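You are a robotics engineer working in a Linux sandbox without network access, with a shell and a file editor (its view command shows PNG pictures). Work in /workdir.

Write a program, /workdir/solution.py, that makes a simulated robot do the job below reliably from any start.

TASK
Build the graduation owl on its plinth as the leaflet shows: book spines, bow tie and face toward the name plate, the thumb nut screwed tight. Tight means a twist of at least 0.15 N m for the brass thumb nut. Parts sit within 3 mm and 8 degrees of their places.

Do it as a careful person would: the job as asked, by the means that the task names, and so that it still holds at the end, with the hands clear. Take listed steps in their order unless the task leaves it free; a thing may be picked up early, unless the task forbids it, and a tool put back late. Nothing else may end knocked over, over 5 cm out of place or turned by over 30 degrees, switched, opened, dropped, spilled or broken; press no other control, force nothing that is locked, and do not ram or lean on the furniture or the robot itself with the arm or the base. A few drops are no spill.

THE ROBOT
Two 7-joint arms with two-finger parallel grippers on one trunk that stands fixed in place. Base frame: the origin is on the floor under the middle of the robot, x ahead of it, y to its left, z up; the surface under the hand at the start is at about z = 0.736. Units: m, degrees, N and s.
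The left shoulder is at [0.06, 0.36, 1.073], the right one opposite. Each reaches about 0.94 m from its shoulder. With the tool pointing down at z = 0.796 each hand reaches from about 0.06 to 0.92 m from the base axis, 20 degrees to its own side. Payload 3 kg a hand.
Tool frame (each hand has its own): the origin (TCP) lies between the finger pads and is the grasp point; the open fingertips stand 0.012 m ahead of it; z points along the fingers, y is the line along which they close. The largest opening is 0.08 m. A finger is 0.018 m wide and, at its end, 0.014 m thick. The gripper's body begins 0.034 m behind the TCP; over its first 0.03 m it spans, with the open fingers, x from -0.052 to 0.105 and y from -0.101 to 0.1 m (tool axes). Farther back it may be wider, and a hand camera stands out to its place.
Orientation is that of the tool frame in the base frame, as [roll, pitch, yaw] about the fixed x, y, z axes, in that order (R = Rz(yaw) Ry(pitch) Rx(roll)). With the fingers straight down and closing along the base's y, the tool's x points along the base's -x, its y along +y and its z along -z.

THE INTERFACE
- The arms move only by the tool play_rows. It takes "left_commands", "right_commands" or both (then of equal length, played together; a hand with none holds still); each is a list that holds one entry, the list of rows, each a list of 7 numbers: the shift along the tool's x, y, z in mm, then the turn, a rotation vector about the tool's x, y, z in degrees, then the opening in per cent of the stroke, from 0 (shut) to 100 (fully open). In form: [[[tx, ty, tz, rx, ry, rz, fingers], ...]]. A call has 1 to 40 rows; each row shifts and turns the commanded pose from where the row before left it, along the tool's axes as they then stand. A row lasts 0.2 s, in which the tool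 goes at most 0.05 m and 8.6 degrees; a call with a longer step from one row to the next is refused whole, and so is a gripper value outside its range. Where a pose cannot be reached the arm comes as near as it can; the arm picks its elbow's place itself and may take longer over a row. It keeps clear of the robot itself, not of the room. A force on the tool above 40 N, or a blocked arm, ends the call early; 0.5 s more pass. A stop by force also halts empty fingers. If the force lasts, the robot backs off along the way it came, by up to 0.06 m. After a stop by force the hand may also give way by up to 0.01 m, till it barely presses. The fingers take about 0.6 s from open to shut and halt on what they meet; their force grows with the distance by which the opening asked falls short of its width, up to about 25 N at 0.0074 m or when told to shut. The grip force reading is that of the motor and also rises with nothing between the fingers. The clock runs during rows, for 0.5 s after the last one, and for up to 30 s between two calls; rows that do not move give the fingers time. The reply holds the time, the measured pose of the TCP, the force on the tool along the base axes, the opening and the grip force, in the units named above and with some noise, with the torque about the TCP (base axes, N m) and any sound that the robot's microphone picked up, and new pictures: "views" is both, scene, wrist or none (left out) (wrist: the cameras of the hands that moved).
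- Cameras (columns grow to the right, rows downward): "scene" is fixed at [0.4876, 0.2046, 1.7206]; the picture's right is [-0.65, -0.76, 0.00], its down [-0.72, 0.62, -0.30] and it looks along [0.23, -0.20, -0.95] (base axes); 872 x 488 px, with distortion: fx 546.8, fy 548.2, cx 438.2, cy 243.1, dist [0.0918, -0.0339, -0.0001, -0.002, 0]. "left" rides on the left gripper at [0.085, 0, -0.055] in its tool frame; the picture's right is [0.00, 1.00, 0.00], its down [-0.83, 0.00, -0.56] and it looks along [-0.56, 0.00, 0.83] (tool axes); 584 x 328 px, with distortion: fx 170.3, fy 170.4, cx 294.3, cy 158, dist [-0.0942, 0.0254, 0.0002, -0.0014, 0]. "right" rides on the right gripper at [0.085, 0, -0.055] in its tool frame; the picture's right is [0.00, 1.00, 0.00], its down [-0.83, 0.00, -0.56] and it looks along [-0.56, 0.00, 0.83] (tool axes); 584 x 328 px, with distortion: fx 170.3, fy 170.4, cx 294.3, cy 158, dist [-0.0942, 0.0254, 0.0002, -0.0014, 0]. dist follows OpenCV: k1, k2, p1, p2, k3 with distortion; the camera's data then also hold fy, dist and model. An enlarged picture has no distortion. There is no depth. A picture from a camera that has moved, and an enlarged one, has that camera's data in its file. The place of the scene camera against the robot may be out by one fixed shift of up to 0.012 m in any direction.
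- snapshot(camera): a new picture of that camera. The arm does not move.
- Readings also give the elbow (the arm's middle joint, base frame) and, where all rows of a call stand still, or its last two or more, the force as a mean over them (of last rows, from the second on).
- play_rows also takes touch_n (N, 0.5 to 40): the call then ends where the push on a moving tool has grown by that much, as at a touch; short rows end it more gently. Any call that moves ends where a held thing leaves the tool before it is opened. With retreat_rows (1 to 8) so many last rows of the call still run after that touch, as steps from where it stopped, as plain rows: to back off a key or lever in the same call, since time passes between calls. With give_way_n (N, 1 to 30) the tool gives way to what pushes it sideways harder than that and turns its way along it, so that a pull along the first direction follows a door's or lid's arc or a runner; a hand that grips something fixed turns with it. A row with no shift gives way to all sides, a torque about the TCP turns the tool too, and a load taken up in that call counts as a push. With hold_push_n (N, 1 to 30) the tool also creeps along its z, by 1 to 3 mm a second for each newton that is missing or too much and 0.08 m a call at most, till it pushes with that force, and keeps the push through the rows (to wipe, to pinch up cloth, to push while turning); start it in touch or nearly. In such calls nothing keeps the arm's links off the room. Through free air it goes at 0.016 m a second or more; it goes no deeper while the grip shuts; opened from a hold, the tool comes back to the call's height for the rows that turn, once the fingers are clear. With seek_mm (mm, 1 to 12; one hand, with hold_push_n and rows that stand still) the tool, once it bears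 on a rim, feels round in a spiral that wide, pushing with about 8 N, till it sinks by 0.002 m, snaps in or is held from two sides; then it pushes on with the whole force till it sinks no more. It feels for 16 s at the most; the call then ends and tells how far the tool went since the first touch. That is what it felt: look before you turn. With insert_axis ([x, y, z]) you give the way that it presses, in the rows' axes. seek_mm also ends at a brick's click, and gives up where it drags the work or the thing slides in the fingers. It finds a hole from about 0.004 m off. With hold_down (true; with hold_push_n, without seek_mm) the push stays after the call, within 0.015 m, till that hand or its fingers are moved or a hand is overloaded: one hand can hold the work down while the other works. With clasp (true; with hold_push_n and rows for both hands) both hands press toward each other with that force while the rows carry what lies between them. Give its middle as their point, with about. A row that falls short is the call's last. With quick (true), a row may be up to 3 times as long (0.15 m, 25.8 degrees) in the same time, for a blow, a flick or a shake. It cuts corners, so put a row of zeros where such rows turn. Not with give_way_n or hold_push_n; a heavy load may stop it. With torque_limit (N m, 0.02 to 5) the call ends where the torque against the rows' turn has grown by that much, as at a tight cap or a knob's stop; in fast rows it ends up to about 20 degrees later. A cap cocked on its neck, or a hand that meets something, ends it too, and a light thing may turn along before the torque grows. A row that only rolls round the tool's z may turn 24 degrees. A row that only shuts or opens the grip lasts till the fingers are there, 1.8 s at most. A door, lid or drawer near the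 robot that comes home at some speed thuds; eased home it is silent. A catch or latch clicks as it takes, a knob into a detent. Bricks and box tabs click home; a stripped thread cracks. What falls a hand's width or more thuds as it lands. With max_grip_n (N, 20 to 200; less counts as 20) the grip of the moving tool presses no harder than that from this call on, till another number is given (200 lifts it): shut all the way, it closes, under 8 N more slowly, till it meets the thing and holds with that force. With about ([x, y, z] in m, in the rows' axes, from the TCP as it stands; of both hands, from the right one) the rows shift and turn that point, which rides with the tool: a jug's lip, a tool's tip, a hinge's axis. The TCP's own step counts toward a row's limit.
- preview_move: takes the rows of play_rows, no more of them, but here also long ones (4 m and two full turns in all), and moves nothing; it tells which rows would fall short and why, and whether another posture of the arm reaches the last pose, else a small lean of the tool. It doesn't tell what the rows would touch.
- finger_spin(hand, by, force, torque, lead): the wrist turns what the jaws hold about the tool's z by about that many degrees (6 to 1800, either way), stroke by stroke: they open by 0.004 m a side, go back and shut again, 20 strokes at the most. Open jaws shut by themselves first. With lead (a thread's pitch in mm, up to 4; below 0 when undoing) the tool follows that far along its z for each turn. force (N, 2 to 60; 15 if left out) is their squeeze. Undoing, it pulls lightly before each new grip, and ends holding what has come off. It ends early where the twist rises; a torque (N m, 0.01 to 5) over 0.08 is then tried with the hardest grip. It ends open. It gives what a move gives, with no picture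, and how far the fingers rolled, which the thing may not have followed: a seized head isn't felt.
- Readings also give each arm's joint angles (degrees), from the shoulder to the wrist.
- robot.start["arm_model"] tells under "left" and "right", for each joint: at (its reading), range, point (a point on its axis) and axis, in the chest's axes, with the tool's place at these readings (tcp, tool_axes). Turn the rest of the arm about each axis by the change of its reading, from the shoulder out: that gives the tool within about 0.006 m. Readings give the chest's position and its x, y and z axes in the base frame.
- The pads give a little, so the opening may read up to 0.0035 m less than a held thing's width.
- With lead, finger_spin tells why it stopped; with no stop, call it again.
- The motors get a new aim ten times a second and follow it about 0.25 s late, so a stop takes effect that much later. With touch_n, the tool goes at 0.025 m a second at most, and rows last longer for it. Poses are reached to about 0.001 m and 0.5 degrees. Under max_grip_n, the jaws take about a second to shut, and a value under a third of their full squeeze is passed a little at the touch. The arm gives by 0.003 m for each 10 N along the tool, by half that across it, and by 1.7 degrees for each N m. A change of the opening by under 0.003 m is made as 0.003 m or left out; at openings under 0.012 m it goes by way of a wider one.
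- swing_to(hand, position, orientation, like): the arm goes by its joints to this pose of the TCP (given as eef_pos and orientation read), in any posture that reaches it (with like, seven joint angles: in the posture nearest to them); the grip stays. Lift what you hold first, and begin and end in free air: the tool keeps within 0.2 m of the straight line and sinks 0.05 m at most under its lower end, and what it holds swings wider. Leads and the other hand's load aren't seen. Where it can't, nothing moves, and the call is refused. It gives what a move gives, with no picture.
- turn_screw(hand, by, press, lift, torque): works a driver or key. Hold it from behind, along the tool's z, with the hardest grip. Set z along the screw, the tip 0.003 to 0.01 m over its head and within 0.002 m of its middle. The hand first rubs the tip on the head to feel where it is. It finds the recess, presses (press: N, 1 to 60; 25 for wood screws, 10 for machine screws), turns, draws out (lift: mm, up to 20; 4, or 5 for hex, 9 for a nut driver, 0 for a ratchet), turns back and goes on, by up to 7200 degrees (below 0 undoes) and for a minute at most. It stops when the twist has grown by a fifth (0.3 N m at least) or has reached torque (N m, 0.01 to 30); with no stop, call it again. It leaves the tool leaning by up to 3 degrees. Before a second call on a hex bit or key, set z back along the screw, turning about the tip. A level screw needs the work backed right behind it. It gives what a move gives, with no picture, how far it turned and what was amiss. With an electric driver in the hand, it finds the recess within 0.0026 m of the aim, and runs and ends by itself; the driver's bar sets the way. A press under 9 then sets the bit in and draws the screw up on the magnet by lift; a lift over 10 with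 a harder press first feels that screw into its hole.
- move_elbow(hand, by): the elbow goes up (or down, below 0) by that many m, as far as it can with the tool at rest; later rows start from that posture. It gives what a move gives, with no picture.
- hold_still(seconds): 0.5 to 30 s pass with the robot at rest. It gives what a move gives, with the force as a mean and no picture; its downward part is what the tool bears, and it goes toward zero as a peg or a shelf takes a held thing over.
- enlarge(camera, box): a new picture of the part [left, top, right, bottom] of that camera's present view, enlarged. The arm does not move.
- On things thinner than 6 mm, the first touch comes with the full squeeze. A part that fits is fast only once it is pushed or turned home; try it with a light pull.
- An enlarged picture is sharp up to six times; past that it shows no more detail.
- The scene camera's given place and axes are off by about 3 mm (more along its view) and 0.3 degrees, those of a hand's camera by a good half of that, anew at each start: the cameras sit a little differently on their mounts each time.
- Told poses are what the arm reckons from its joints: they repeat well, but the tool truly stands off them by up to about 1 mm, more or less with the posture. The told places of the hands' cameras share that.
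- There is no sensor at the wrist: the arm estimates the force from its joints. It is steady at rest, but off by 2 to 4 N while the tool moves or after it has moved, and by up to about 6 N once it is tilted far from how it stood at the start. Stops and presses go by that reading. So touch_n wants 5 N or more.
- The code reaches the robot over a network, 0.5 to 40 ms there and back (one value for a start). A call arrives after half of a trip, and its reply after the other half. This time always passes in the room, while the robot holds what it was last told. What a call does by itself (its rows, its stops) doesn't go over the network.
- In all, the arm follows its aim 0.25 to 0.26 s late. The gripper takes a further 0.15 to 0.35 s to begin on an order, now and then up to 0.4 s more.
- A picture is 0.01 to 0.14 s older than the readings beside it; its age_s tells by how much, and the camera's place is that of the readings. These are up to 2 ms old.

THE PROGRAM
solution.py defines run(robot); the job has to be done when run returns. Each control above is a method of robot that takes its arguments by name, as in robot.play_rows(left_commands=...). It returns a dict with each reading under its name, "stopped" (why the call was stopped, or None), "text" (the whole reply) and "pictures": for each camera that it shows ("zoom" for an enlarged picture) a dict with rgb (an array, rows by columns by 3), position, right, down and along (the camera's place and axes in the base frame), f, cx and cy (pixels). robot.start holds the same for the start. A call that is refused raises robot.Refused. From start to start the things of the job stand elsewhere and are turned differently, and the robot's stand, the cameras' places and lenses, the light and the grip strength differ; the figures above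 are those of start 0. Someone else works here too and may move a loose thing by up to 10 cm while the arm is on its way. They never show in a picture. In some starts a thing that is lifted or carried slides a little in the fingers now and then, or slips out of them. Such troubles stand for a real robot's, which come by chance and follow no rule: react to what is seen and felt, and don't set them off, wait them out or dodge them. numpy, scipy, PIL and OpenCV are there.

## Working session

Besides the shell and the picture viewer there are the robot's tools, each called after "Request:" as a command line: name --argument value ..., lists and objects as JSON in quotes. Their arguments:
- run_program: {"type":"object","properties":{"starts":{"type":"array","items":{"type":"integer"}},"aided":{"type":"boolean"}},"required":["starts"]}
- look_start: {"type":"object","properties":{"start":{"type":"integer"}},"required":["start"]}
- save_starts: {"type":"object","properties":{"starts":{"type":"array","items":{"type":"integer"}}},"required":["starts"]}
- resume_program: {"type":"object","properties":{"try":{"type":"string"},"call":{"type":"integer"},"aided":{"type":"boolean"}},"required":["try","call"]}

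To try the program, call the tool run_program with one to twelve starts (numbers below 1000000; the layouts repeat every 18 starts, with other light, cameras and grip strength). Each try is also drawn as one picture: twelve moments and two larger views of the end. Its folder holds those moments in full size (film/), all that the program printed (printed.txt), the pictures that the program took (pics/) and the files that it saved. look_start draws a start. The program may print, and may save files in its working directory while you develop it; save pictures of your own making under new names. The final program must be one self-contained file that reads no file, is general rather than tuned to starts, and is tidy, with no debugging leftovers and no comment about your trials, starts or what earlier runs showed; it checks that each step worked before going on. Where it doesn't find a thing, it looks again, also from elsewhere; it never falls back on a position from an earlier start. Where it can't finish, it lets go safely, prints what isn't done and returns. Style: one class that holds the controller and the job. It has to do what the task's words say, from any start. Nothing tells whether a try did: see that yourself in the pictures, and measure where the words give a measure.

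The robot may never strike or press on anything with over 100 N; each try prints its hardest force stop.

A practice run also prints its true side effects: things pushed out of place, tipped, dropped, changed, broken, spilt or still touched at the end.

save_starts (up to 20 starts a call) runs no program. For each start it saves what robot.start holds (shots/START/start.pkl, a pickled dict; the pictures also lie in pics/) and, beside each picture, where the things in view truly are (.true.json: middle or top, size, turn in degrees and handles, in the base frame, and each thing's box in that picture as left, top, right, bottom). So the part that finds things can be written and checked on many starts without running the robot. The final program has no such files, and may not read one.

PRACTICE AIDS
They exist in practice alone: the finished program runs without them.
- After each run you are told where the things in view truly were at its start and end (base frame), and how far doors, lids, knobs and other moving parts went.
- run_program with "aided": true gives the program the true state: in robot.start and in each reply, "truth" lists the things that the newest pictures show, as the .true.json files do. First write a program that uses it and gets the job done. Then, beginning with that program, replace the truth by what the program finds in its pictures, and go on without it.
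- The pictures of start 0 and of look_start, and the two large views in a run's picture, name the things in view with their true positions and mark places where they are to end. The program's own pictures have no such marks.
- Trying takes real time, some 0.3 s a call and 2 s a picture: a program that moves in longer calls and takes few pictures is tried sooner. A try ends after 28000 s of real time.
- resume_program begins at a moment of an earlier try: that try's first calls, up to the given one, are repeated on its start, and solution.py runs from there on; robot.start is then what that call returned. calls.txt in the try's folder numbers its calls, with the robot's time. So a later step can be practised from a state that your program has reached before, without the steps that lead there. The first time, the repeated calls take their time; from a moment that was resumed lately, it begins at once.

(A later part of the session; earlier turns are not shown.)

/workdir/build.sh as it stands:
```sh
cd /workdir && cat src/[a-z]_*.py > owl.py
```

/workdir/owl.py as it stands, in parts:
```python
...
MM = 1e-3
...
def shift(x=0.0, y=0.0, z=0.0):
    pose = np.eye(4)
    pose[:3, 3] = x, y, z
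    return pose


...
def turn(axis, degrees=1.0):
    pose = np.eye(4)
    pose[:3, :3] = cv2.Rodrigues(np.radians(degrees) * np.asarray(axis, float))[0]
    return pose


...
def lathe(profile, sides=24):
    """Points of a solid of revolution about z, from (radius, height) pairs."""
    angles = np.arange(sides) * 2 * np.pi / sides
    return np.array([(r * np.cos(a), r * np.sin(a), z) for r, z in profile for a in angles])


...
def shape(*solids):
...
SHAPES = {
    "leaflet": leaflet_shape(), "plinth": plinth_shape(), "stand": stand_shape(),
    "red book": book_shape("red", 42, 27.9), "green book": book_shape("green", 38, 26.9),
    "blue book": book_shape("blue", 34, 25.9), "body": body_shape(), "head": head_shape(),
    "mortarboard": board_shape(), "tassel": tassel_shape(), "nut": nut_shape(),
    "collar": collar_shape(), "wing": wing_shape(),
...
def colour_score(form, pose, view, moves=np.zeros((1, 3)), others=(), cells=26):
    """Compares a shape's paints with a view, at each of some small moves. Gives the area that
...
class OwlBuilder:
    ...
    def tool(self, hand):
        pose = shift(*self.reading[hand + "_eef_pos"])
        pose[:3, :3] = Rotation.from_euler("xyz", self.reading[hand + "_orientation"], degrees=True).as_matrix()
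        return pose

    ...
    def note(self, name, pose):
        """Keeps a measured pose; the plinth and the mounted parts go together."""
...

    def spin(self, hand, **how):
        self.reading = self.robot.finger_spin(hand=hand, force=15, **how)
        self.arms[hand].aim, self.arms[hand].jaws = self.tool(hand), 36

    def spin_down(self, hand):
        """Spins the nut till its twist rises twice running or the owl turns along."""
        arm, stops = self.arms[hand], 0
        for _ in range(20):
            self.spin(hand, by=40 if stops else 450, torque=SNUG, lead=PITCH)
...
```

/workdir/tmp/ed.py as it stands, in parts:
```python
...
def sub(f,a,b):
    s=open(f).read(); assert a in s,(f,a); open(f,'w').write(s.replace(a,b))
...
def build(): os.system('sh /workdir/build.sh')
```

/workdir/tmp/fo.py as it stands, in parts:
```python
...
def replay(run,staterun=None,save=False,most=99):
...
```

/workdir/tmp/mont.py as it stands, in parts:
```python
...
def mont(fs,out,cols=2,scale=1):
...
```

```bash
cd /workdir; ps aux | grep python | head; cat /tmp/bash_jobs.1000/ef9a1a29b251/stdout | tail -12; cat tmp/fo.py tmp/q10.py tmp/q9.py tmp/case.py; cat dev.py; cat tmp/devsol.py
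```

```text
agent    23635  0.0  0.0   4320  2664 ?        S    16:54   0:00 grep python
059_start4016 o165:180.0 3.9s
059_start3040 o16:-1.2 o1:-1.5 o5:-0.5 o0:-1.5 o1:1.5 o0:0.5 o0:0.0 o0:-0.5 o1:-1.4 o0:-1.8 o0:-2.1 o0:-1.1 o0:-1.1 o0:-1.1 o0:-0.1 o0:-1.1 o43:-1.1 o8:-0.1 3.9s
059_start4015 o16:-6.0 o0:-2.6 o0:-1.9 o1:-1.9 o0:-1.5 o1:-1.2 o0:-1.3 o0:-0.9 o0:-0.9 o0:4.1 o1:3.1 o0:-0.3 o1:-0.1 o0:0.4 o0:0.1 o2:-0.2 o9:-0.4 o17:-0.6 4.2s
059_start4017 o6:-2.1 o8:-2.1 o14:-1.1 o3:-0.1 o15:1.6 o0:1.6 o0:2.6 o0:2.6 o0:-0.1 o0:-1.1 o0:-1.4 o0:-0.1 o1:-0.9 o2:2.2 o1:-1.4 o0:-1.3 o24:0.7 o22:0.7 4.3s
059_start4018 o0:-1.0 o2:0.0 o1:2.0 o3:-0.5 o8:-0.5 o1:0.8 o0:0.6 o0:-0.4 o0:2.6 o0:2.6 o0:2.6 o0:2.6 o0:3.6 o1:2.6 o1:3.6 o0:3.6 4.0s
044_start1011 o0:-0.5 o1:0.5 o0:0.3 o7:-0.7 o1:-0.7 o1:0.5 o3:0.5 o2:0.5 o0:0.4 o3:0.1 o0:0.4 o0:0.4 o0:-0.1 o2:0.9 o0:0.5 o0:0.3 o0:-0.2 o0:0.5 o0:0.6 o0:-0.7 o0:0.3 o0:0.0 o4:-0.4 5.1s
044_start1017 o3:0.7 o2:1.1 o0:1.6 o0:-0.5 o1:0.8 o7:1.5 o1:0.6 o5:1.0 o0:-0.0 o3:1.2 o0:1.3 o0:0.4 o0:-0.0 o1:-0.5 o0:-0.6 o0:-0.8 o1:-0.1 o0:-0.3 o0:-0.3 o0:0.5 o0:-0.2 o1:-0.4 o0:0.4 o0:-0.3 4.7s
037_start1008 o3:-0.8 o7:-1.2 o0:4.8 o5:-1.7 o12:-1.2 o176:-0.2 o0:-0.2 o180:1.3 o0:-4.6 o0:0.4 o0:1.4 o0:1.4 o1:1.4 o1:1.4 o0:0.4 o0:0.4 4.2s
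from case import *
import json,re,sys
def replay(run,staterun=None,save=False,most=99):
    b=restored(staterun or run,-1);d=f'/workdir/runs/{run}'
    rows=[l for l in open(d+'/log.txt') if 'follow_owl' in l and '->' in l];h=re.search(r'follow_owl (\w+)',rows[0]).group(1)
    calls=[l.split() for l in open(d+'/calls.txt') if l[0].isdigit()]
    off=int(calls[-1][0])-int(open(d+'/log.txt').readlines()[-1].split()[0])
    files=sorted(glob.glob(d+'/pics/*.json'),key=lambda f:int(f.split('/')[-1].split('_')[0]));files=[f for f in files if '.true' not in f]
    pc=[int(c[0]) for c in calls if c[-1] in('snapshot','enlarge')];F=dict(zip(pc[::-1],files[::-1]))
    P=lambda f:pic(dict(json.load(open(f)),file=f[:-4]+'png'))
    b.owl=owl_shape(b.built);b.known['nut']=b.known['plinth']@OWL['nut'];a=b.arms[h];out=[];ims=[]
    for l in rows[:most]:
        n=int(l.split()[0])+off;w,z=P(F[n-1]),P(F[n])
        cam=np.eye(4);cam[:3]=np.transpose([w[k] for k in ("right","down","along","position")]);tool=cam@inv(a.mount)
        mk=lambda p,pal:make_view(p,tool[:3,:3]@a.offset,[(fingers_shape(34),tool)],a.tint,pal)
        V=[mk(panorama(w),PALETTE),mk(dict(z,rgb=unclipped(z['rgb'])),GLARE)]
        b.overview=lambda *x,**k:V[0];b.zoom=lambda *x,**k:V[1];t=time.time()
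        o=b.follow_owl(h);T=int(re.search(r'tas(-?\d+)',l).group(1));M=int(re.search(r'mor(-?\d+)',l).group(1))
        out.append(f"o{o:.0f}:{rotvec(b.built['tassel'])[2]-T:.1f}")
        if save: ims+=[draw(v,[(b.owl,b.known['plinth']),(SHAPES['tassel'],b.known['tassel'])]) for v in V]
    print(run,' '.join(out),f'{time.time()-t:.1f}s',flush=True);return ims
if __name__=='__main__':
    ims=replay('041_start1009','037_start1009',True)
    mont([cv2.resize(i,(584,300)) for k in(2,3,10) for i in ims[2*k:2*k+2]],'m.jpg',2)
    if len(sys.argv)>1:
        for s in (1008,1009,1010,1014,1015): replay(f'037_start{s}')
from fo import *
replay('059_start4016',most=1)
for r in ('059_start3040','059_start4015','059_start4017','059_start4018','044_start1011','044_start1017','037_start1008','037_start1009','037_start1010','037_start1014','037_start1015'): replay(r)
from ex1 import *
from dev import fmt
np.set_printoptions(precision=2)
print([r[2].round(3).tolist() for r in RESTS['tassel']])
print(len(GRIPS['tassel']),len(seating_grips('tassel')))
for g in seating_grips('tassel'):
    if abs(g.pose[1,1])>.99: print(g.pose[:3,2],g.pose[1,1],g.pose[:3,3]*1e3,g.cost,end='; ')
print()
D=pickle.load(open('/workdir/runs/059_start4018/cases.pkl','rb'))
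for c in D['cases']:
    if c['kind']=='examine' and c['name']=='tassel':
        b=builder(c);P=b.known['tassel'];G=GRIPS['tassel'];R=b.rate(G,[P])[0];ok=np.flatnonzero(np.isfinite(R))
        so=[k for k in ok if slips_over(SHAPES['tassel'],P,G[k%len(G)])]
        print(c['k'],fmt(P),P[2,:3],round((placed(P,SHAPES['tassel'].corners)[:,2].min()-b.table.z)*1e3,1),len(ok),len(so),fmt(b.plan('tassel',[P]).cost),fmt(b.plan('tassel',b.places('tassel')).cost))
from data import *
import glob
def load(run):
    d=glob.glob(f'/workdir/runs/{run}*')[0]
    D=pickle.load(open(d+'/cases.pkl','rb'));D['by']={c['k']:c for c in D['cases']}
    import json
    D['raw']={}
    for f in sorted(glob.glob(d+'/pics/*zoom.json')):
        j=json.load(open(f));D['raw'].setdefault(round(j['f']),[]).append(dict(j,file=f[:-4]+'png'))
    D['whole']=[dict(json.load(open(f)),file=f[:-4]+'png') for h in HANDS for f in sorted(glob.glob(d+f'/pics/*{h}.json'))]
    return D
def pic(j): return dict(j,rgb=cv2.imread(j['file'])[...,::-1].copy())
def num(j): return int(j['file'].split('/')[-1].split('_')[0])
def pano(D,v):
    Zs={num(j):j for L in D['raw'].values() for j in L};sharp=v['f']==360
    L=[j for j in D['whole'] if norm(v['position']-j['position'])<.006 and norm(v['axes'][2]-j['along'])<.0002 and (not sharp or all(num(j)-k in Zs for k in range(1,7)))]
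    if L: j=L[0];return panorama(pic(j),[pic(Zs[num(j)-k]) for k in range(1,7) if sharp])
def raw(D,v):
    L=[j for k in(-1,0,1) for j in D['raw'].get(round(v['f'])+k,[]) if norm(v['centre']-(j['cx'],j['cy']))<.3 and norm(v['position']-j['position'])<.006 and norm(v['axes'][2]-j['along'])<.0003]
    return min(L,key=lambda j:norm(v['axes'][2]-j['along'])+norm(v['axes'][0]-j['right'])) if L else None
def views(D,c):
    out=[]
    for i in c['views']:
        v=dict(D['views'][i]);v['rgb']=cv2.imdecode(v['rgb'],1).astype(np.float32)/160;v['maps']={}
        v['screens']=[(shape(*[solid('any',q*1000,0) for q in f]),p) for f,p in v['screens']]
        j=raw(D,v)
        if j: v['rgb']=make_view(dict(j,rgb=unclipped(cv2.imread(j['file'])[...,::-1])),tint=v['tint']).rgb;v['file']=j['file']
        if v['size'][0] in(1404,663) and (p:=pano(D,v)): v['rgb']=make_view(p,tint=v['tint']).rgb
        v['palette']=GLARE if v['palette'][0,1]>10 else PALETTE
        out.append(Record(**v))
    return out
def others(c,*but): return [(SHAPES[n],p) for n,p in c['known'].items() if n!=c['name'] and n not in but]
def builder(c,left=.33):
    st=pickle.load(open('/workdir/shots/0/start.pkl','rb'))
    b=OwlBuilder(Record(start=st,Refused=KeyError));b.reading=dict(st);b.known=dict(c['known']);b.built=dict(c['built']);b.held=c['held'] and Record(**c['held'])
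    for h in HANDS:
        a=b.arms[h];a.picture=st['pictures'][h];cam=np.eye(4);cam[:3]=np.transpose([a.picture[k] for k in ("right","down","along","position")]);a.mount=inv(b.tool(h))@cam
        b.reading[h+'_eef_pos']=c['tools'][h][:3,3];b.reading[h+'_orientation']=Rotation.from_matrix(c['tools'][h][:3,:3]).as_euler('xyz',degrees=True);a.aim=b.tool(h)
    if b.held: b.reading[b.held.hand+'_opening']=b.held.width/1000;b.arms[b.held.hand].jaws=0
    b.table=Record(z=c['z'],left=left,bare=(GRID[...,0]>.52)&(GRID[...,0]<.95)&(abs(GRID[...,1])<.33))
    b.sites=[p[:2,3] for n,p in b.known.items() if n!='leaflet'];b.wall=max(.55,max(p[1] for p in b.sites)+.25);b.handled=set(b.built)
    b.owl=owl_shape(b.built)
    return b
def states(run): return sorted(glob.glob(f'/workdir/runs/{run}/state*.pkl'),key=lambda f:int(f.split('state')[-1][:-4]))
def restored(run,k,cls=OwlBuilder):
    st=pickle.load(open('/workdir/shots/0/start.pkl','rb'));b=cls(Record(start=st,Refused=KeyError));b.reading=dict(st)
    vars(b).update(pickle.load(open(states(run)[k],'rb')))
    if not b.sites: b.sites=[p[:2,3] for n,p in b.known.items() if n!='leaflet']
    return b
def survey_views(run,b,nums,op=80):
    """survey views from the pictures with these numbers"""
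    import json
    V=[]
    for n in nums:
        f=[x for h in HANDS for x in glob.glob(f'/workdir/runs/{run}/pics/{n:03d}_{h}.json')][0];h='left' if 'left' in f else 'right'
        P=lambda f:pic(dict(json.load(open(f)),file=f[:-4]+'png'))
        w=P(f);p=panorama(w,[P(f'/workdir/runs/{run}/pics/{n-k:03d}_zoom.json') for k in range(1,7)])
        cam=np.eye(4);cam[:3]=np.transpose([w[k] for k in ("right","down","along","position")]);a=b.arms[h];tool=cam@inv(a.mount)
        V.append(make_view(p,tool[:3,:3]@a.offset,[(fingers_shape(op),tool)],a.tint))
    return V
"""Development wrapper: logs, compares with truth, saves overlays."""
import sys,os,time,pickle,traceback
sys.path[:0]=['/workdir','/workdir/tmp']
import owl
from owl import *
from data import NAMES,draw,dif
np.set_printoptions(precision=1,suppress=True,linewidth=200)
class Spy:
    def __init__(s,robot,log): s.r=robot;s.start=robot.start;s.Refused=robot.Refused;s.truth={};s.log=log;s.n=0;s.t=0;s.note(robot.start)
    def note(s,r):
        T={}
        for t in r.get('truth') or []:
            if t['name'] in NAMES: T.setdefault(NAMES[t['name']],[]).append(t)
        s.truth.update(T); s.t=r.get('t',s.t)
        if 'left_joint angles' in r: vars(s).setdefault('joints',[]).append((s.n,r['left_joint angles'],r['right_joint angles']))
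    def __getattr__(s,name):
        def f(**k):
            r=getattr(s.r,name)(**k);s.n+=1;s.note(r)
            extra=[l[:230] for l in r['text'].split('\n') if l and not l.startswith(('left_','right_','chest','t:','stops so far','hardest press')) and 'joints allow' not in l]
            if name not in('snapshot','enlarge') and (extra or r['stopped']): s.log('!!',name,extra or r['stopped'],r.get(k.get('hand','')+'_joint angles',''))
            return r
        return f
def fmt(p):
    if not isinstance(p,np.ndarray) or p.shape!=(4,4):
        if isinstance(p,Record) and hasattr(p,'width'):
            g=p.pose;return f"grip(z{g[:3,2]} x{g[:3,0]} at{g[:3,3]*1000})"
        if isinstance(p,Record) and hasattr(p,'cost'): return ' '.join(f'{k}={fmt(v)}' for k,v in vars(p).items())
        if isinstance(p,(float,np.floating)): return f'{p:.2f}'
        if isinstance(p,tuple): return '/'.join(map(fmt,p))
        if isinstance(p,(list,Record)): return '..'
        return str(p)
    return f"({p[0,3]*1e3:.1f},{p[1,3]*1e3:.1f},{p[2,3]*1e3:.1f} y{np.degrees(np.arctan2(p[1,0],p[0,0])):.1f} t{np.degrees(np.arccos(np.clip(p[2,2],-1,1))):.1f})"
class Dev(OwlBuilder):
    depth=0
    def __init__(s,robot):
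        s.f=open('log.txt','w');s.t0=time.time();s.k=0;s.cases=[];s.store={};os.makedirs('ov',exist_ok=True)
        super().__init__(Spy(robot,s.log))
        cfg=eval(open('/workdir/tmp/cfg.txt').read());s.rng=np.random.default_rng();s.drops=[n for n in SEATS if s.rng.random()<cfg.get(n,cfg['p'])]
    def log(s,*a): print(f'{s.robot.n:4d} {s.robot.t:4.0f}'+' '*s.depth,*a,file=s.f,flush=True)
    def err(s,name):
        T=s.robot.truth.get(name.replace('second ',''))
        if not T or name not in s.known or name=='leaflet': return ''
        p=s.known[name];m=placed(p,SHAPES[name].middle[None])[0];t=min(T,key=lambda t:norm(t['centre']-m));sym=SYMMETRY.get(name,360)
        e=(m-t['centre'])*1000
        return f"err[{e[0]:.1f} {e[1]:.1f} {e[2]:.1f} y{(np.degrees(np.arctan2(p[1,0],p[0,0]))-t['yaw']+sym/2)%sym-sym/2:.0f} T{t['tilt']}]"
    def case(s,kind,name,views,guess):
        if not views or name not in s.known: return ''
        s.k+=1
        for v in views:
            if not hasattr(v,'key'): v.key=len(s.store);s.store[v.key]=(0,dict(vars(v),rgb=cv2.imencode('.jpg',np.uint8(np.clip(v.rgb*160,0,255)))[1],maps={},screens=[([q.corners for q in f.solids],p) for f,p in v.screens]))
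        s.cases.append(dict(k=s.k,kind=kind,name=name,views=[v.key for v in views],guess=guess,known=dict(s.known),built=dict(s.built),truth=dict(s.robot.truth),held=s.held and dict(vars(s.held)),tools={h:s.tool(h) for h in HANDS},z=s.table.z))
        ims=[draw(v,[(SHAPES[name],s.known[name])],s.things(name)) for v in views[-4:]]
        from mont import mont
        mont(ims,f'ov/{s.k:03d}.jpg',min(2,len(ims)))
        q=grade(SHAPES[name],s.known[name],views,s.things(name),[.05]*6,.001)[0]
        for v in views: v.maps={}
        return f'#{s.k} q{q:.2f}'
    def measure(s,name,views,*a,**k):
        g=s.known[name]
        try: return super().measure(name,views,*a,**k)
        finally: s.log('measure',name,s.case('measure',name,views,g),fmt(s.known[name]),'moved',dif(s.known[name],g),s.err(name))
    def close_up(s,hand,name,*a):
        v=super().close_up(hand,name,*a);s.recent=getattr(s,'recent',[])[-3:]+[v];return v
    def check_grasp(s,*a,**k):
        h=s.held;b=h.pose;g=h.prior;r='FAIL'
        try: r=super().check_grasp(*a,**k);return r
        finally: s.log('grasp',r,s.case('grasp',h.name,s.recent[-1:],g),'moved',dif(h.pose,b),fmt(s.known[h.name]),s.err(h.name),f'op{s.opening(h.hand):.1f}')
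    def examine(s,name,*a):
        g=s.known[name];s.recent=[];q=super().examine(name,*a);s.log('examine',name,s.case('examine',name,s.recent,g),fmt(s.known.get(name)),s.err(name));return q
    def identify(s,views):
        t=time.time();r=super().identify(views);s.log('identify',f'{time.time()-t:.0f}s z{s.table.z:.4f} wall{s.wall:.2f}','doubt',r,'missing',[n for n in SHAPES if n not in s.known],s.case('survey','plinth',views,None))
        s.log('  ',' '.join(n[:4]+s.err(n)[3:] for n in s.known));return r
    def rel(s):
        T=s.robot.truth
        if 'plinth' not in T: return ''
        return ' '.join(f"{n[:3]}{(T[n][0]['yaw']-T['plinth'][0]['yaw']+m/2)%m-m/2:.0f}" for n,m in(('collar',360),('head',360),('mortarboard',90),('tassel',360),('nut',360)))+f" h{(T['nut'][0]['centre'][2]-T['plinth'][0]['centre'][2])*1e3:.0f} "+f"T{rotvec(s.built['tassel'])[2]:.0f} "+s.err('plinth')
    def calibrate(s,hand):
        super().calibrate(hand);s.log('calibrate',hand,s.arms[hand].offset*1000)
    def follow(s,hand,path,*a,**k):
        h=s.held
        if h and len(path)>3 and h.name in s.drops and s.rng.random()<.6:
            s.drops.remove(h.name);n=s.rng.integers(2,len(path)+1);super().follow(hand,path[:n],*a,**k);s.log('INJECT DROP',h.name,fmt(s.known[h.name]))
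            s.arms[hand].jaws=min(80,h.width+6);s.play(hand,[[*s.rng.normal(0,4,2),0,0,s.rng.normal(0,2),0]]*4);s.arms[hand].aim=s.tool(hand);s.arms[hand].jaws=0;s.play(hand,[STILL]*4);path=[]
        r=super().follow(hand,path,*a,**k)
        if not r: s.log('follow FAILED',hand,fmt(s.tool(hand)),'aim',fmt(path[-1]) if len(path) else '',s.reading[hand+'_joint angles'],s.reading[hand+'_ft_force'])
        return r
    def outlook(s,*a):
        s.quiet=1;c=super().outlook(*a);s.quiet=0;s.outl=getattr(s,'outl',[])+[round(c)];return c
    def bring_in_reach(s,*a):
        s.outl=[];t=time.time()
        try: return super().bring_in_reach(*a)
        finally: s.log('BRING_IN_REACH done',s.outl)
    def save(s):
        pickle.dump(dict(joints=s.robot.joints,cases=s.cases,views={k:v[1] for k,v in s.store.items()}),open('cases.pkl','wb'))
        s.log('END real',round(time.time()-s.t0),'built',len(s.built))
def traced(name,before=False):
    def f(s,*a,**k):
        t=time.time()
        if before: s.log(name.upper(),*map(fmt,a))
        s.depth+=1
        try: r=getattr(OwlBuilder,name)(s,*a,**k)
        except Exception as e:
            if not hasattr(e,'seen'): e.seen=1;s.log('RAISED',repr(e),[f'{x.name}:{x.lineno}' for x in traceback.extract_tb(e.__traceback__) if 'owl.py' in x.filename])
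            raise
        finally: s.depth-=1
        if not before and not s.quiet: s.log(name,*map(fmt,a[name=='lower':][:1]),'->',fmt(r),f'{time.time()-t:.0f}s',*([s.rel(),fmt(s.tool(a[0]))] if name=='follow_owl' else []))
        return r
    if hasattr(OwlBuilder,name): setattr(Dev,name,f)
for n in('plan','lower','follow_owl','nip_up'): traced(n)
owl.OwlBuilder.quiet=0
for n in('add','survey','put_down','mount','recover','tighten','set_aside','unwind','inspect','clear_way','shift_to','fish_out'): traced(n,True)
KEEP=('owl','handled','sites','tight','arms','chest','known','built','held','table','wall','clutter','seats')
def persist(s,step,*names):
    pickle.dump({k:getattr(s,k) for k in KEEP},open(f'state{s.robot.n}.pkl','wb'));return OwlBuilder.persist(s,step,*names)
Dev.persist=persist
def run(robot,job='build',state=None):
    if state: robot.start.setdefault('arm_model',{})
    d=Dev(robot)
    if state: vars(d).update(pickle.load(open(state,'rb')))
    try: getattr(d,job)() if isinstance(job,str) else job(d)
    finally: d.save()
import sys; sys.path.insert(0,'/workdir')
from dev import run
```

```bash
cd /workdir; kill -- -$(cat /tmp/bash_jobs.1000/ef9a1a29b251/pid); grep -n "follow_owl\|TIGHTEN\|finger_spin" runs/059_start4016/log.txt | head -8 | cut -c1-260; echo; grep -n "follow_owl" runs/037_start1008/log.txt | cut -c1-200 | head -10; cat > tmp/q11.py <<'E'
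from fo import *
import owl
ts=owl.tassel_swing
def spy(pose,views,others,span):
    moves = lathe([(0, 0), (span / 2, 0), (span, 0)], 12) * MM
    S=[(yaw,[round(colour_score(SHAPES["tassel"], pose @ turn(Z, yaw), view, moves, others, 50)[0].max()/MM**2) for view in views]) for yaw in range(-180,180,12)]
    print(span,' '.join(f'{y}:{a},{b}' for y,(a,b) in S))
    r=ts(pose,views,others,span);print('->',r);return r
owl.tassel_swing=spy
ims=replay('059_start4016',save=True,most=1)
mont([cv2.resize(i,(900,int(900*i.shape[0]/i.shape[1]))) for i in ims],'m.jpg',1)
E
cd tmp; python3 q11.py
```

```text
245: 467  698   TIGHTEN left
246: 468  774    !! finger_spin ['fingers rolled: 380.0', 'strokes: 10'] [11.6, 15.5, 10.2, 119.1, -3.9, 45.9, 21.3]
247: 470  774    follow_owl left -> 177.76 3s col0 hea0 mor0 tas-17 nut76 h102 T28 err[11.9 5.5 0.6 y-168 T0] (602.1,147.0,939.7 y177.2 t179.9)
248: 474  781    follow_owl left -> 87.63 4s col0 hea0 mor0 tas-17 nut76 h102 T28 err[12.5 5.0 0.6 y105 T0] (629.5,169.4,969.5 y-138.4 t179.7)
261: 529  838  TIGHTEN left
262: 530  888   !! finger_spin ['fingers rolled: 204.0', 'strokes: 7', 'stopped: the twist at the wrist rose to the torque asked for'] [5.9, 15.3, 16.2, 119.9, -6.0, 45.2, -172.4]
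263: 532  888   follow_owl left -> 0.43 3s col0 hea0 mor0 tas-17 nut-132 h101 T28 err[1.1 -0.9 0.1 y-0 T0] (599.7,146.2,940.4 y-18.1 t179.6)
264: 534  905   !! finger_spin ['fingers rolled: 40.0', 'strokes: 1'] [0.2, 16.5, 22.0, 119.5, -8.4, 45.6, -165.9]

260: 464  824    follow_owl left -> 3.96 5s col0 hea0 mor0 tas-20 nut-119 h101 err[-1.6 -0.0 -0.3 y-0 T0] (677.1,262.3,949.7 y167.7 t179.4)
262: 468  896    follow_owl left -> 6.26 5s col0 hea0 mor0 tas-20 nut-91 h100 err[-0.6 -0.9 -0.3 y-0 T0] (677.3,260.7,948.1 y-169.6 t179.8)
264: 472  956    follow_owl left -> 0.47 5s col0 hea0 mor0 tas-26 nut179 h99 err[-1.1 1.0 -0.3 y0 T0] (675.2,260.9,945.8 y100.9 t179.4)
266: 476 1039    follow_owl left -> 10.81 5s col0 hea0 mor0 tas-26 nut82 h98 err[-2.0 -0.7 -0.3 y-5 T0] (671.5,260.7,947.0 y177.8 t179.5)
268: 480 1117    follow_owl left -> 7.58 5s col0 hea0 mor0 tas-26 nut99 h97 err[-0.9 -0.1 -0.3 y-0 T0] (669.2,256.2,946.2 y-174.6 t179.4)
270: 484 1140    follow_owl left -> 3.87 5s col0 hea0 mor-1 tas-27 nut15 h97 err[-1.0 1.2 -0.3 y-0 T0] (668.5,254.5,947.2 y97.0 t179.8)
272: 488 1156    follow_owl left -> 0.01 6s col0 hea-1 mor-1 tas-27 nut11 h97 err[-1.1 1.5 -0.3 y-0 T0] (668.8,254.4,947.6 y93.2 t179.8)
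273: 497 1172    follow_owl left -> 0.09 6s col0 hea0 mor0 tas-26 nut11 h97 err[0.6 1.5 -0.2 y-0 T0] (629.6,224.3,962.3 y38.8 t179.7)
275: 509 1190    follow_owl left -> 0.16 6s col0 hea-1 mor-1 tas-24 nut-32 h97 err[1.9 1.7 -0.3 y-0 T0] (670.0,255.0,946.5 y20.2 t160.1)
277: 521 1209    follow_owl left -> 0.34 7s col-1 hea-1 mor-1 tas-24 nut-76 h97 err[1.4 1.4 -0.4 y-1 T0] (671.4,255.2,947.8 y20.3 t160.0)
8 -180:-98,-101 -168:-65,-76 -156:-52,-65 -144:-36,-47 -132:-32,-38 -120:-35,-63 -108:-213,-244 -96:-316,-332 -84:-349,-373 -72:-385,-398 -60:-437,-455 -48:-466,-474 -36:-467,-463 -24:-461,-407 -12:-264,-172 0:-110,-121 12:-213,-199 24:-374,-347 36:-350,-297 48:-331,-223 60:-352,-283 72:-329,-355 84:-253,-284 96:-178,-203 108:-107,-129 120:-68,-87 132:-69,-66 144:-84,-48 156:-47,-49 168:-185,-174
-> -136
0 -180:12,57 -168:-16,10 -156:-55,-34 -144:-8,18 -132:-19,8 -120:-96,-87 -108:-234,-227 -96:-350,-346 -84:-402,-379 -72:-414,-395 -60:-418,-397 -48:-417,-393 -36:-413,-350 -24:-156,-93 -12:222,127 0:-354,-162 12:-387,-223 24:-372,-104 36:-339,50 48:-326,136 60:-361,-38 72:-375,-160 84:-381,-260 96:-325,-341 108:-227,-233 120:-66,-74 132:-2,14 144:7,28 156:-36,-21 168:-33,9
-> -16
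059_start4016 o165:180.0 4.6s
```

View /workdir/tmp/m.jpg

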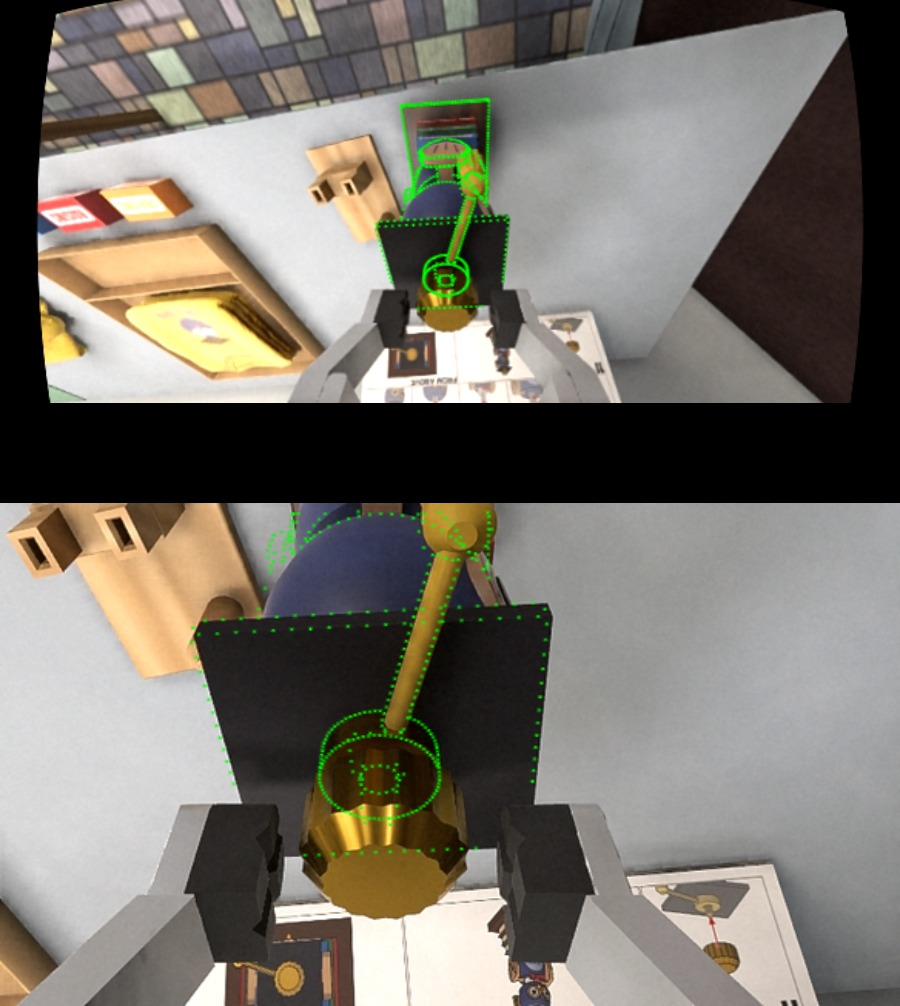

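```bash
cd /workdir; sed -n 228,262p runs/059_start4016/log.txt | cut -c1-200; ls runs/059_start4016/state*
```

```text
 431  644  measure nut #98 q1.70 (841.3,114.6,733.7 y4.6 t0.0) moved [0.3 2.3 2.1 0.  0.  5.7] err[0.3 0.6 2.1 y-2 T0]
 433  646  measure nut #99 q1.65 (841.4,114.1,732.8 y9.2 t0.1) moved [ 0.1 -0.5 -0.9 -0.1 -0.1  4.6] err[0.4 0.1 1.2 y2 T0]
 439  654  grasp False #100 q1.86 moved [-0.   1.  -1.2 -0.2 -0.3  0.2] (841.0,114.8,753.4 y9.2 t0.6) err[0.0 0.8 0.8 y6 T0] op23.0
 439  654  plan nut -> cost=11.12 hand=left grip=grip(z[ 0.2 -0.3 -1. ] x[-0.5  0.8 -0.3] at[-0.7  0.2 15.4]) goal=(670.0,382.5,731.6 y0.0 t0.0) last=False 0s
 439  654  PUT_DOWN (670.0,382.5,731.6 y0.0 t0.0)
 441  660   grasp True #101 q1.86 moved [-0.  -0.1 -0.3 -0.2 -0.1 -0. ] (670.2,382.8,746.0 y0.1 t0.2) err[0.2 0.8 0.5 y6 T0] op23.0
 443  663   lower 0 -> 1.21 1s
 445  666  plan nut -> cost=0.00 hand=left grip=grip(z[ 0.  0. -1.] x[-1.  0. -0.] at[-0.   0.  14.5]) goal=(608.4,157.6,919.8 y-164.5 t0.2) last=True 0s
 448  670  measure nut #102 q1.77 (669.4,381.7,733.4 y1.9 t0.0) moved [-0.6 -0.8  1.8 -0.   0.   1.9] err[-0.6 -0.3 1.8 y-7 T0]
 450  672  measure nut #103 q1.74 (669.1,381.8,733.8 y-6.3 t0.1) moved [-0.3  0.   0.4 -0.   0.1 -8.2] err[-0.9 -0.2 2.2 y-0 T0]
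 456  680  grasp False #104 q1.78 moved [-0.3  0.4 -1.2  0.1 -0.1  0.1] (669.9,381.9,752.4 y-6.4 t0.2) err[-0.1 -0.0 0.9 y-0 T0] op23.5
 456  680  plan nut -> cost=0.00 hand=left grip=grip(z[-0.  0. -1.] x[-1. -0.  0.] at[-0.2 -0.2 13.5]) goal=(608.4,157.6,919.8 y-164.5 t0.2) last=True 0s
 456  680  MOUNT (608.4,157.6,919.8 y-164.5 t0.2)
 462  691   measure plinth #105 q1.52 (609.5,156.4,732.1 y-164.5 t0.2) moved [ 1.1 -0.6  0.3  0.  -0.  -0. ] err[0.4 -0.9 0.6 y-1 T0]
 463  691   grasp True #106 q1.77 moved [-0.1  0.1 -0.2 -0.1 -0.2  0.1] (650.8,231.7,959.4 y-164.6 t0.5) err[1.9 -0.3 1.8 y7 T0] op23.0
 465  695   grasp True #107 q1.63 moved [-0.  -0.2  0.  -0.1 -0.2 -0.1] (609.0,157.2,937.8 y-164.5 t0.4) err[1.1 -0.8 1.3 y7 T0] op23.0
 467  698   lower 6 -> 6.97 2s
 467  698   TIGHTEN left
 468  774    !! finger_spin ['fingers rolled: 380.0', 'strokes: 10'] [11.6, 15.5, 10.2, 119.1, -3.9, 45.9, 21.3]
 470  774    follow_owl left -> 177.76 3s col0 hea0 mor0 tas-17 nut76 h102 T28 err[11.9 5.5 0.6 y-168 T0] (602.1,147.0,939.7 y177.2 t179.9)
 474  781    follow_owl left -> 87.63 4s col0 hea0 mor0 tas-17 nut76 h102 T28 err[12.5 5.0 0.6 y105 T0] (629.5,169.4,969.5 y-138.4 t179.7)
 476  788    !! play_rows ["stopped in row 1 (left hand): the force on the tool changed by as much as was asked; the commanded pose now lies on the row's line, as far along as the tool got"] 
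 476  788    follow FAILED left (612.2,152.4,952.0 y133.6 t179.8) aim (611.9,152.2,936.6 y133.8 t180.0) [6.3, 15.7, 14.8, 116.9, -5.2, 48.1, -22.2] [-1.1, 0.0, 0.9]
 476  788    RAISED RuntimeError("the left hand did not get there (stopped in row 1 (left hand): the force on the tool changed by as much as was asked; the commanded pose now lies on the row's line, a
 476  788 RECOVER
 477  790 SURVEY nut
 518  810  identify 4s z0.7316 wall0.75 doubt ['nut'] missing [] #108 q1.37
 518  810     leaf stan[-1.2 -1.6 -0.4 y0 T0] red [-0.6 -1.2 -0.4 y-1 T0] gree[-0.6 -1.2 -0.4 y-1 T0] blue[-0.6 -1.2 -0.4 y0 T0] body[-0.6 -1.1 -0.4 y1 T0] wing[-1.3 -1.4 0.3 y1 T4] seco[0.1 -1.0 0.3 
 523  825  examine nut #109 q1.46 (599.7,146.5,924.6 y155.9 t0.1) err[0.7 -0.5 0.1 y4 T0]
 523  825 ADD nut
 523  825  plan nut -> cost=0.00 hand=left grip=grip(z[ 0.  0. -1.] x[-0.9 -0.5 -0. ] at[-0.  -0.  14.5]) goal=(599.7,146.5,924.6 y155.9 t0.1) last=True 0s
 526  833  measure nut #110 q1.69 (600.5,145.9,926.5 y165.1 t0.1) moved [ 0.8 -0.6  1.9 -0.  -0.1  9.2] err[1.5 -1.1 1.9 y-2 T0]
 528  835  measure nut #111 q1.59 (600.4,146.1,926.1 y170.2 t0.0) moved [-0.1  0.2 -0.4 -0.1  0.   5.2] err[1.4 -0.9 1.5 y3 T0]
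 529  838  TIGHTEN left
 530  888   !! finger_spin ['fingers rolled: 204.0', 'strokes: 7', 'stopped: the twist at the wrist rose to the torque asked for'] [5.9, 15.3, 16.2, 119.9, -6.0, 45.2, -172.4]
runs/059_start4016/state0.pkl
runs/059_start4016/state109.pkl
runs/059_start4016/state136.pkl
runs/059_start4016/state165.pkl
runs/059_start4016/state183.pkl
runs/059_start4016/state226.pkl
runs/059_start4016/state255.pkl
runs/059_start4016/state282.pkl
runs/059_start4016/state309.pkl
runs/059_start4016/state399.pkl
runs/059_start4016/state427.pkl
runs/059_start4016/state55.pkl
runs/059_start4016/state82.pkl
```

```bash
cd /workdir/tmp; cat ed.py; cat > n18.py <<'E'
from ed import *
sub('f_job','''    def spin(self, hand, **how):
        self.reading = self.robot.finger_spin(hand=hand, force=15, **how)
        self.arms[hand].aim, self.arms[hand].jaws = self.tool(hand), 36
''','''    def spin(self, hand, **how):
        """Spins the nut. The hand and the owl may creep over the table together as it does."""
        before = self.tool(hand)
        self.reading = self.robot.finger_spin(hand=hand, force=15, **how)
        self.arms[hand].aim, self.arms[hand].jaws = self.tool(hand), 36
        for name in ("plinth", "nut"):
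            self.note(name, shift(*(self.tool(hand) - before)[:2, 3]) @ self.known[name])
''')
build()
E
grep -B1 "follow_owl" ../runs/059_start40{15,17,18}/log.txt ../runs/059_start3040/log.txt | grep -A1 finger_spin | grep follow_owl | sed 's/.*start//' | cut -c1-200
```

```text
import os
os.chdir('/workdir/src')
def sub(f,a,b):
    s=open(f).read(); assert a in s,(f,a); open(f,'w').write(s.replace(a,b))
def between(f,a,b,new):
    s=open(f).read(); i=s.index(a); j=s.index(b,i+1) if b else len(s); open(f,'w').write(s[:i]+new+s[j:])
def build(): os.system('sh /workdir/build.sh')
4015/log.txt: 692 1048    follow_owl right -> 15.38 3s col0 hea0 mor0 tas-11 nut71 h101 T-17 err[-1.9 0.8 -0.3 y2 T0] (736.0,-31.2,956.0 y106.5 t179.1)
4015/log.txt: 696 1111    follow_owl right -> 0.88 3s col0 hea0 mor0 tas-12 nut-168 h101 T-15 err[-1.1 -0.2 -0.3 y1 T0] (737.7,-32.8,952.3 y-130.1 t179.7)
4015/log.txt: 700 1175    follow_owl right -> 0.27 3s col0 hea0 mor0 tas-11 nut167 h100 T-13 err[-2.1 -0.8 -0.3 y1 T0] (738.2,-32.2,951.5 y-154.2 t179.9)
4015/log.txt: 704 1214    follow_owl right -> 1.00 4s col0 hea0 mor0 tas-11 nut79 h98 T-13 err[-1.6 1.4 -0.3 y1 T0] (738.4,-32.3,952.4 y115.4 t179.9)
4015/log.txt: 708 1292    follow_owl right -> 0.15 2s col0 hea0 mor0 tas-11 nut1 h97 T-12 err[-1.3 0.3 -0.3 y0 T0] (738.1,-32.9,953.2 y-141.9 t179.4)
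4015/log.txt: 712 1342    follow_owl right -> 1.31 3s col0 hea-1 mor-1 tas-11 nut-179 h97 T-12 err[-0.1 -0.2 -0.3 y0 T0] (738.7,-33.9,952.6 y-85.3 t179.3)
4015/log.txt: 716 1358    follow_owl right -> 0.12 3s col0 hea-1 mor-1 tas-11 nut-180 h97 T-12 err[0.1 -0.3 -0.3 y0 T0] (738.9,-35.2,953.9 y-87.2 t179.9)
4015/log.txt: 727 1395    follow_owl right -> 0.26 3s col0 hea0 mor0 tas-11 nut-26 h97 T-12 err[-0.4 0.2 -0.3 y1 T0] (757.5,-52.0,986.6 y-44.3 t179.8)
4015/log.txt: 740 1444    follow_owl right -> 0.46 3s col-1 hea-1 mor-1 tas-16 nut-180 h97 T-17 err[-1.5 0.3 -0.3 y0 T0] (738.7,-34.1,953.0 y164.2 t179.9)
4015/log.txt: 744 1460    follow_owl right -> 0.50 3s col0 hea-1 mor-1 tas-15 nut169 h97 T-16 err[-2.1 0.3 -0.4 y1 T0] (738.0,-33.9,954.1 y158.0 t179.8)
4017/log.txt: 558  931    follow_owl left -> 6.79 3s col0 hea0 mor0 tas-15 nut-175 h102 T-17 err[-0.6 -1.0 0.7 y0 T0] (739.7,219.3,951.7 y-148.5 t180.0)
4017/log.txt: 562  983    follow_owl left -> 8.11 3s col0 hea0 mor0 tas-15 nut103 h100 T-17 err[-1.0 1.1 0.7 y0 T0] (736.0,214.4,945.2 y122.7 t179.8)
4017/log.txt: 566 1043    follow_owl left -> 14.00 3s col0 hea0 mor0 tas-16 nut10 h99 T-17 err[0.3 0.9 0.7 y0 T0] (734.0,217.5,945.8 y79.7 t179.7)
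4017/log.txt: 570 1113    follow_owl left -> 3.37 4s col0 hea0 mor0 tas-17 nut18 h98 T-17 err[0.5 1.0 0.7 y-0 T0] (732.0,217.2,944.0 y23.1 t179.9)
4017/log.txt: 574 1183    follow_owl left -> 14.97 3s col0 hea0 mor0 tas-16 nut95 h97 T-15 err[0.5 0.3 0.7 y-0 T0] (733.0,218.9,945.1 y-32.7 t179.7)
4017/log.txt: 578 1246    follow_owl left -> 0.31 3s col0 hea0 mor0 tas-16 nut-142 h97 T-15 err[-0.6 0.3 0.7 y-1 T0] (732.3,219.7,946.0 y91.0 t179.6)
4017/log.txt: 582 1267    follow_owl left -> 0.23 3s col0 hea-1 mor-1 tas-17 nut138 h97 T-15 err[0.9 0.7 0.7 y-0 T0] (732.4,219.1,946.5 y10.4 t179.8)
4017/log.txt: 586 1282    follow_owl left -> 0.06 3s col-1 hea-1 mor-1 tas-17 nut132 h97 T-15 err[1.0 0.7 0.7 y-0 T0] (733.1,219.3,947.1 y4.4 t179.8)
4018/log.txt:1583 2106    follow_owl left -> 0.54 3s col0 hea0 mor0 tas-16 nut99 h102 T-17 err[-1.5 1.3 0.2 y1 T0] (774.0,266.6,944.4 y91.5 t178.5)
4018/log.txt:1587 2167    follow_owl left -> 2.10 3s col0 hea0 mor0 tas-17 nut-4 h101 T-17 err[-2.0 -0.3 0.2 y-1 T0] (772.7,266.3,939.9 y166.7 t179.0)
4018/log.txt:1591 2224    follow_owl left -> 0.71 3s col0 hea0 mor0 tas-19 nut-91 h99 T-17 err[-0.6 0.4 0.2 y0 T0] (773.4,265.9,939.5 y76.6 t179.4)
4018/log.txt:1595 2282    follow_owl left -> 2.53 3s col0 hea0 mor0 tas-19 nut179 h98 T-19 err[1.3 0.2 0.2 y-0 T0] (775.0,266.0,939.3 y-13.3 t179.6)
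4018/log.txt:1599 2346    follow_owl left -> 7.50 3s col0 hea0 mor0 tas-19 nut97 h97 T-19 err[-1.2 0.5 0.2 y0 T0] (774.0,266.6,939.1 y76.9 t179.6)
4018/log.txt:1603 2365    follow_owl left -> 1.44 3s col-1 hea-1 mor-1 tas-20 nut54 h97 T-19 err[-0.0 0.6 0.2 y-0 T0] (774.4,267.5,941.1 y32.9 t179.8)
4018/log.txt:1607 2380    follow_owl left -> 0.06 3s col-1 hea-1 mor-1 tas-20 nut50 h97 T-19 err[-0.1 0.5 0.2 y-0 T0] (774.5,267.4,941.0 y30.0 t179.8)
3040/log.txt:1210 1701    follow_owl left -> 15.80 3s col-180 hea0 mor0 tas-18 nut36 h102 T-17 err[-0.3 -1.5 0.3 y-0 T0] (744.5,206.8,940.8 y-136.2 t179.6)
3040/log.txt:1214 1775    follow_owl left -> 0.57 3s col-180 hea0 mor0 tas-17 nut-52 h100 T-19 err[1.1 0.8 0.3 y0 T0] (744.0,203.9,935.4 y15.2 t179.9)
3040/log.txt:1218 1845    follow_owl left -> 5.39 3s col-180 hea0 mor0 tas-20 nut-104 h99 T-20 err[0.8 0.5 0.3 y-0 T0] (743.8,206.8,936.5 y17.4 t179.5)
3040/log.txt:1222 1917    follow_owl left -> 0.01 3s col-180 hea0 mor1 tas-19 nut169 h98 T-20 err[-1.0 0.3 0.3 y1 T0] (744.4,206.2,935.3 y108.7 t179.9)
3040/log.txt:1226 1984    follow_owl left -> 1.15 3s col179 hea-1 mor-1 tas-22 nut156 h97 T-20 err[-1.1 0.4 0.3 y-0 T0] (744.0,205.8,935.5 y95.6 t179.3)
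3040/log.txt:1230 1999    follow_owl left -> 0.02 3s col179 hea-1 mor-1 tas-22 nut152 h97 T-22 err[-0.4 0.4 0.2 y-0 T0] (743.4,206.9,937.3 y92.0 t179.7)
3040/log.txt:1241 2040    follow_owl left -> 0.27 2s col-180 hea-1 mor-1 tas-21 nut-59 h97 T-22 err[-0.7 -0.4 0.2 y-0 T0] (765.8,199.2,970.2 y164.8 t179.8)
3040/log.txt:1254 2089    follow_owl left -> 0.94 3s col179 hea-1 mor-1 tas-18 nut161 h97 T-19 err[-0.4 1.3 0.3 y-0 T0] (743.0,205.1,937.3 y29.2 t179.9)
3040/log.txt:1258 2105    follow_owl left -> 0.10 3s col179 hea-1 mor-1 tas-18 nut153 h97 T-20 err[1.0 1.5 0.2 y0 T0] (743.9,205.9,937.0 y21.5 t179.8)
```

```bash
cd /workdir/tmp; sed -i "s/'f_job'/'f_job.py'/" n18.py; python3 n18.py; python3 - <<'E'
s=open('fo.py').read()
s=s.replace("        b.overview=lambda","        if [c for c in calls if int(c[0])==n-2][0][-1]=='finger_spin':\n            mv=shift(*(tool-b.known['nut'])[:2,3]);b.note('plinth',mv@b.known['plinth']);b.known['nut']=mv@b.known['nut']\n        b.overview=lambda")
open('fo.py','w').write(s)
E
cat > q12.py <<'E'
from fo import *
replay('059_start4016',most=2)
ims=replay('037_start1008',save=True,most=9)
mont([cv2.resize(i,(584,300)) for k in(4,5,6,7) for i in ims[2*k:2*k+2]],'m.jpg',2)
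E
export OMP_NUM_THREADS=1; python3 q12.py
```

```text
059_start4016 o15:0.1 o0:0.4 4.5s
037_start1008 o3:-0.8 o7:-1.2 o0:4.8 o5:-1.7 o12:-1.2 o4:-0.2 o180:-0.2 o180:1.3 o0:-12.3 4.2s
```

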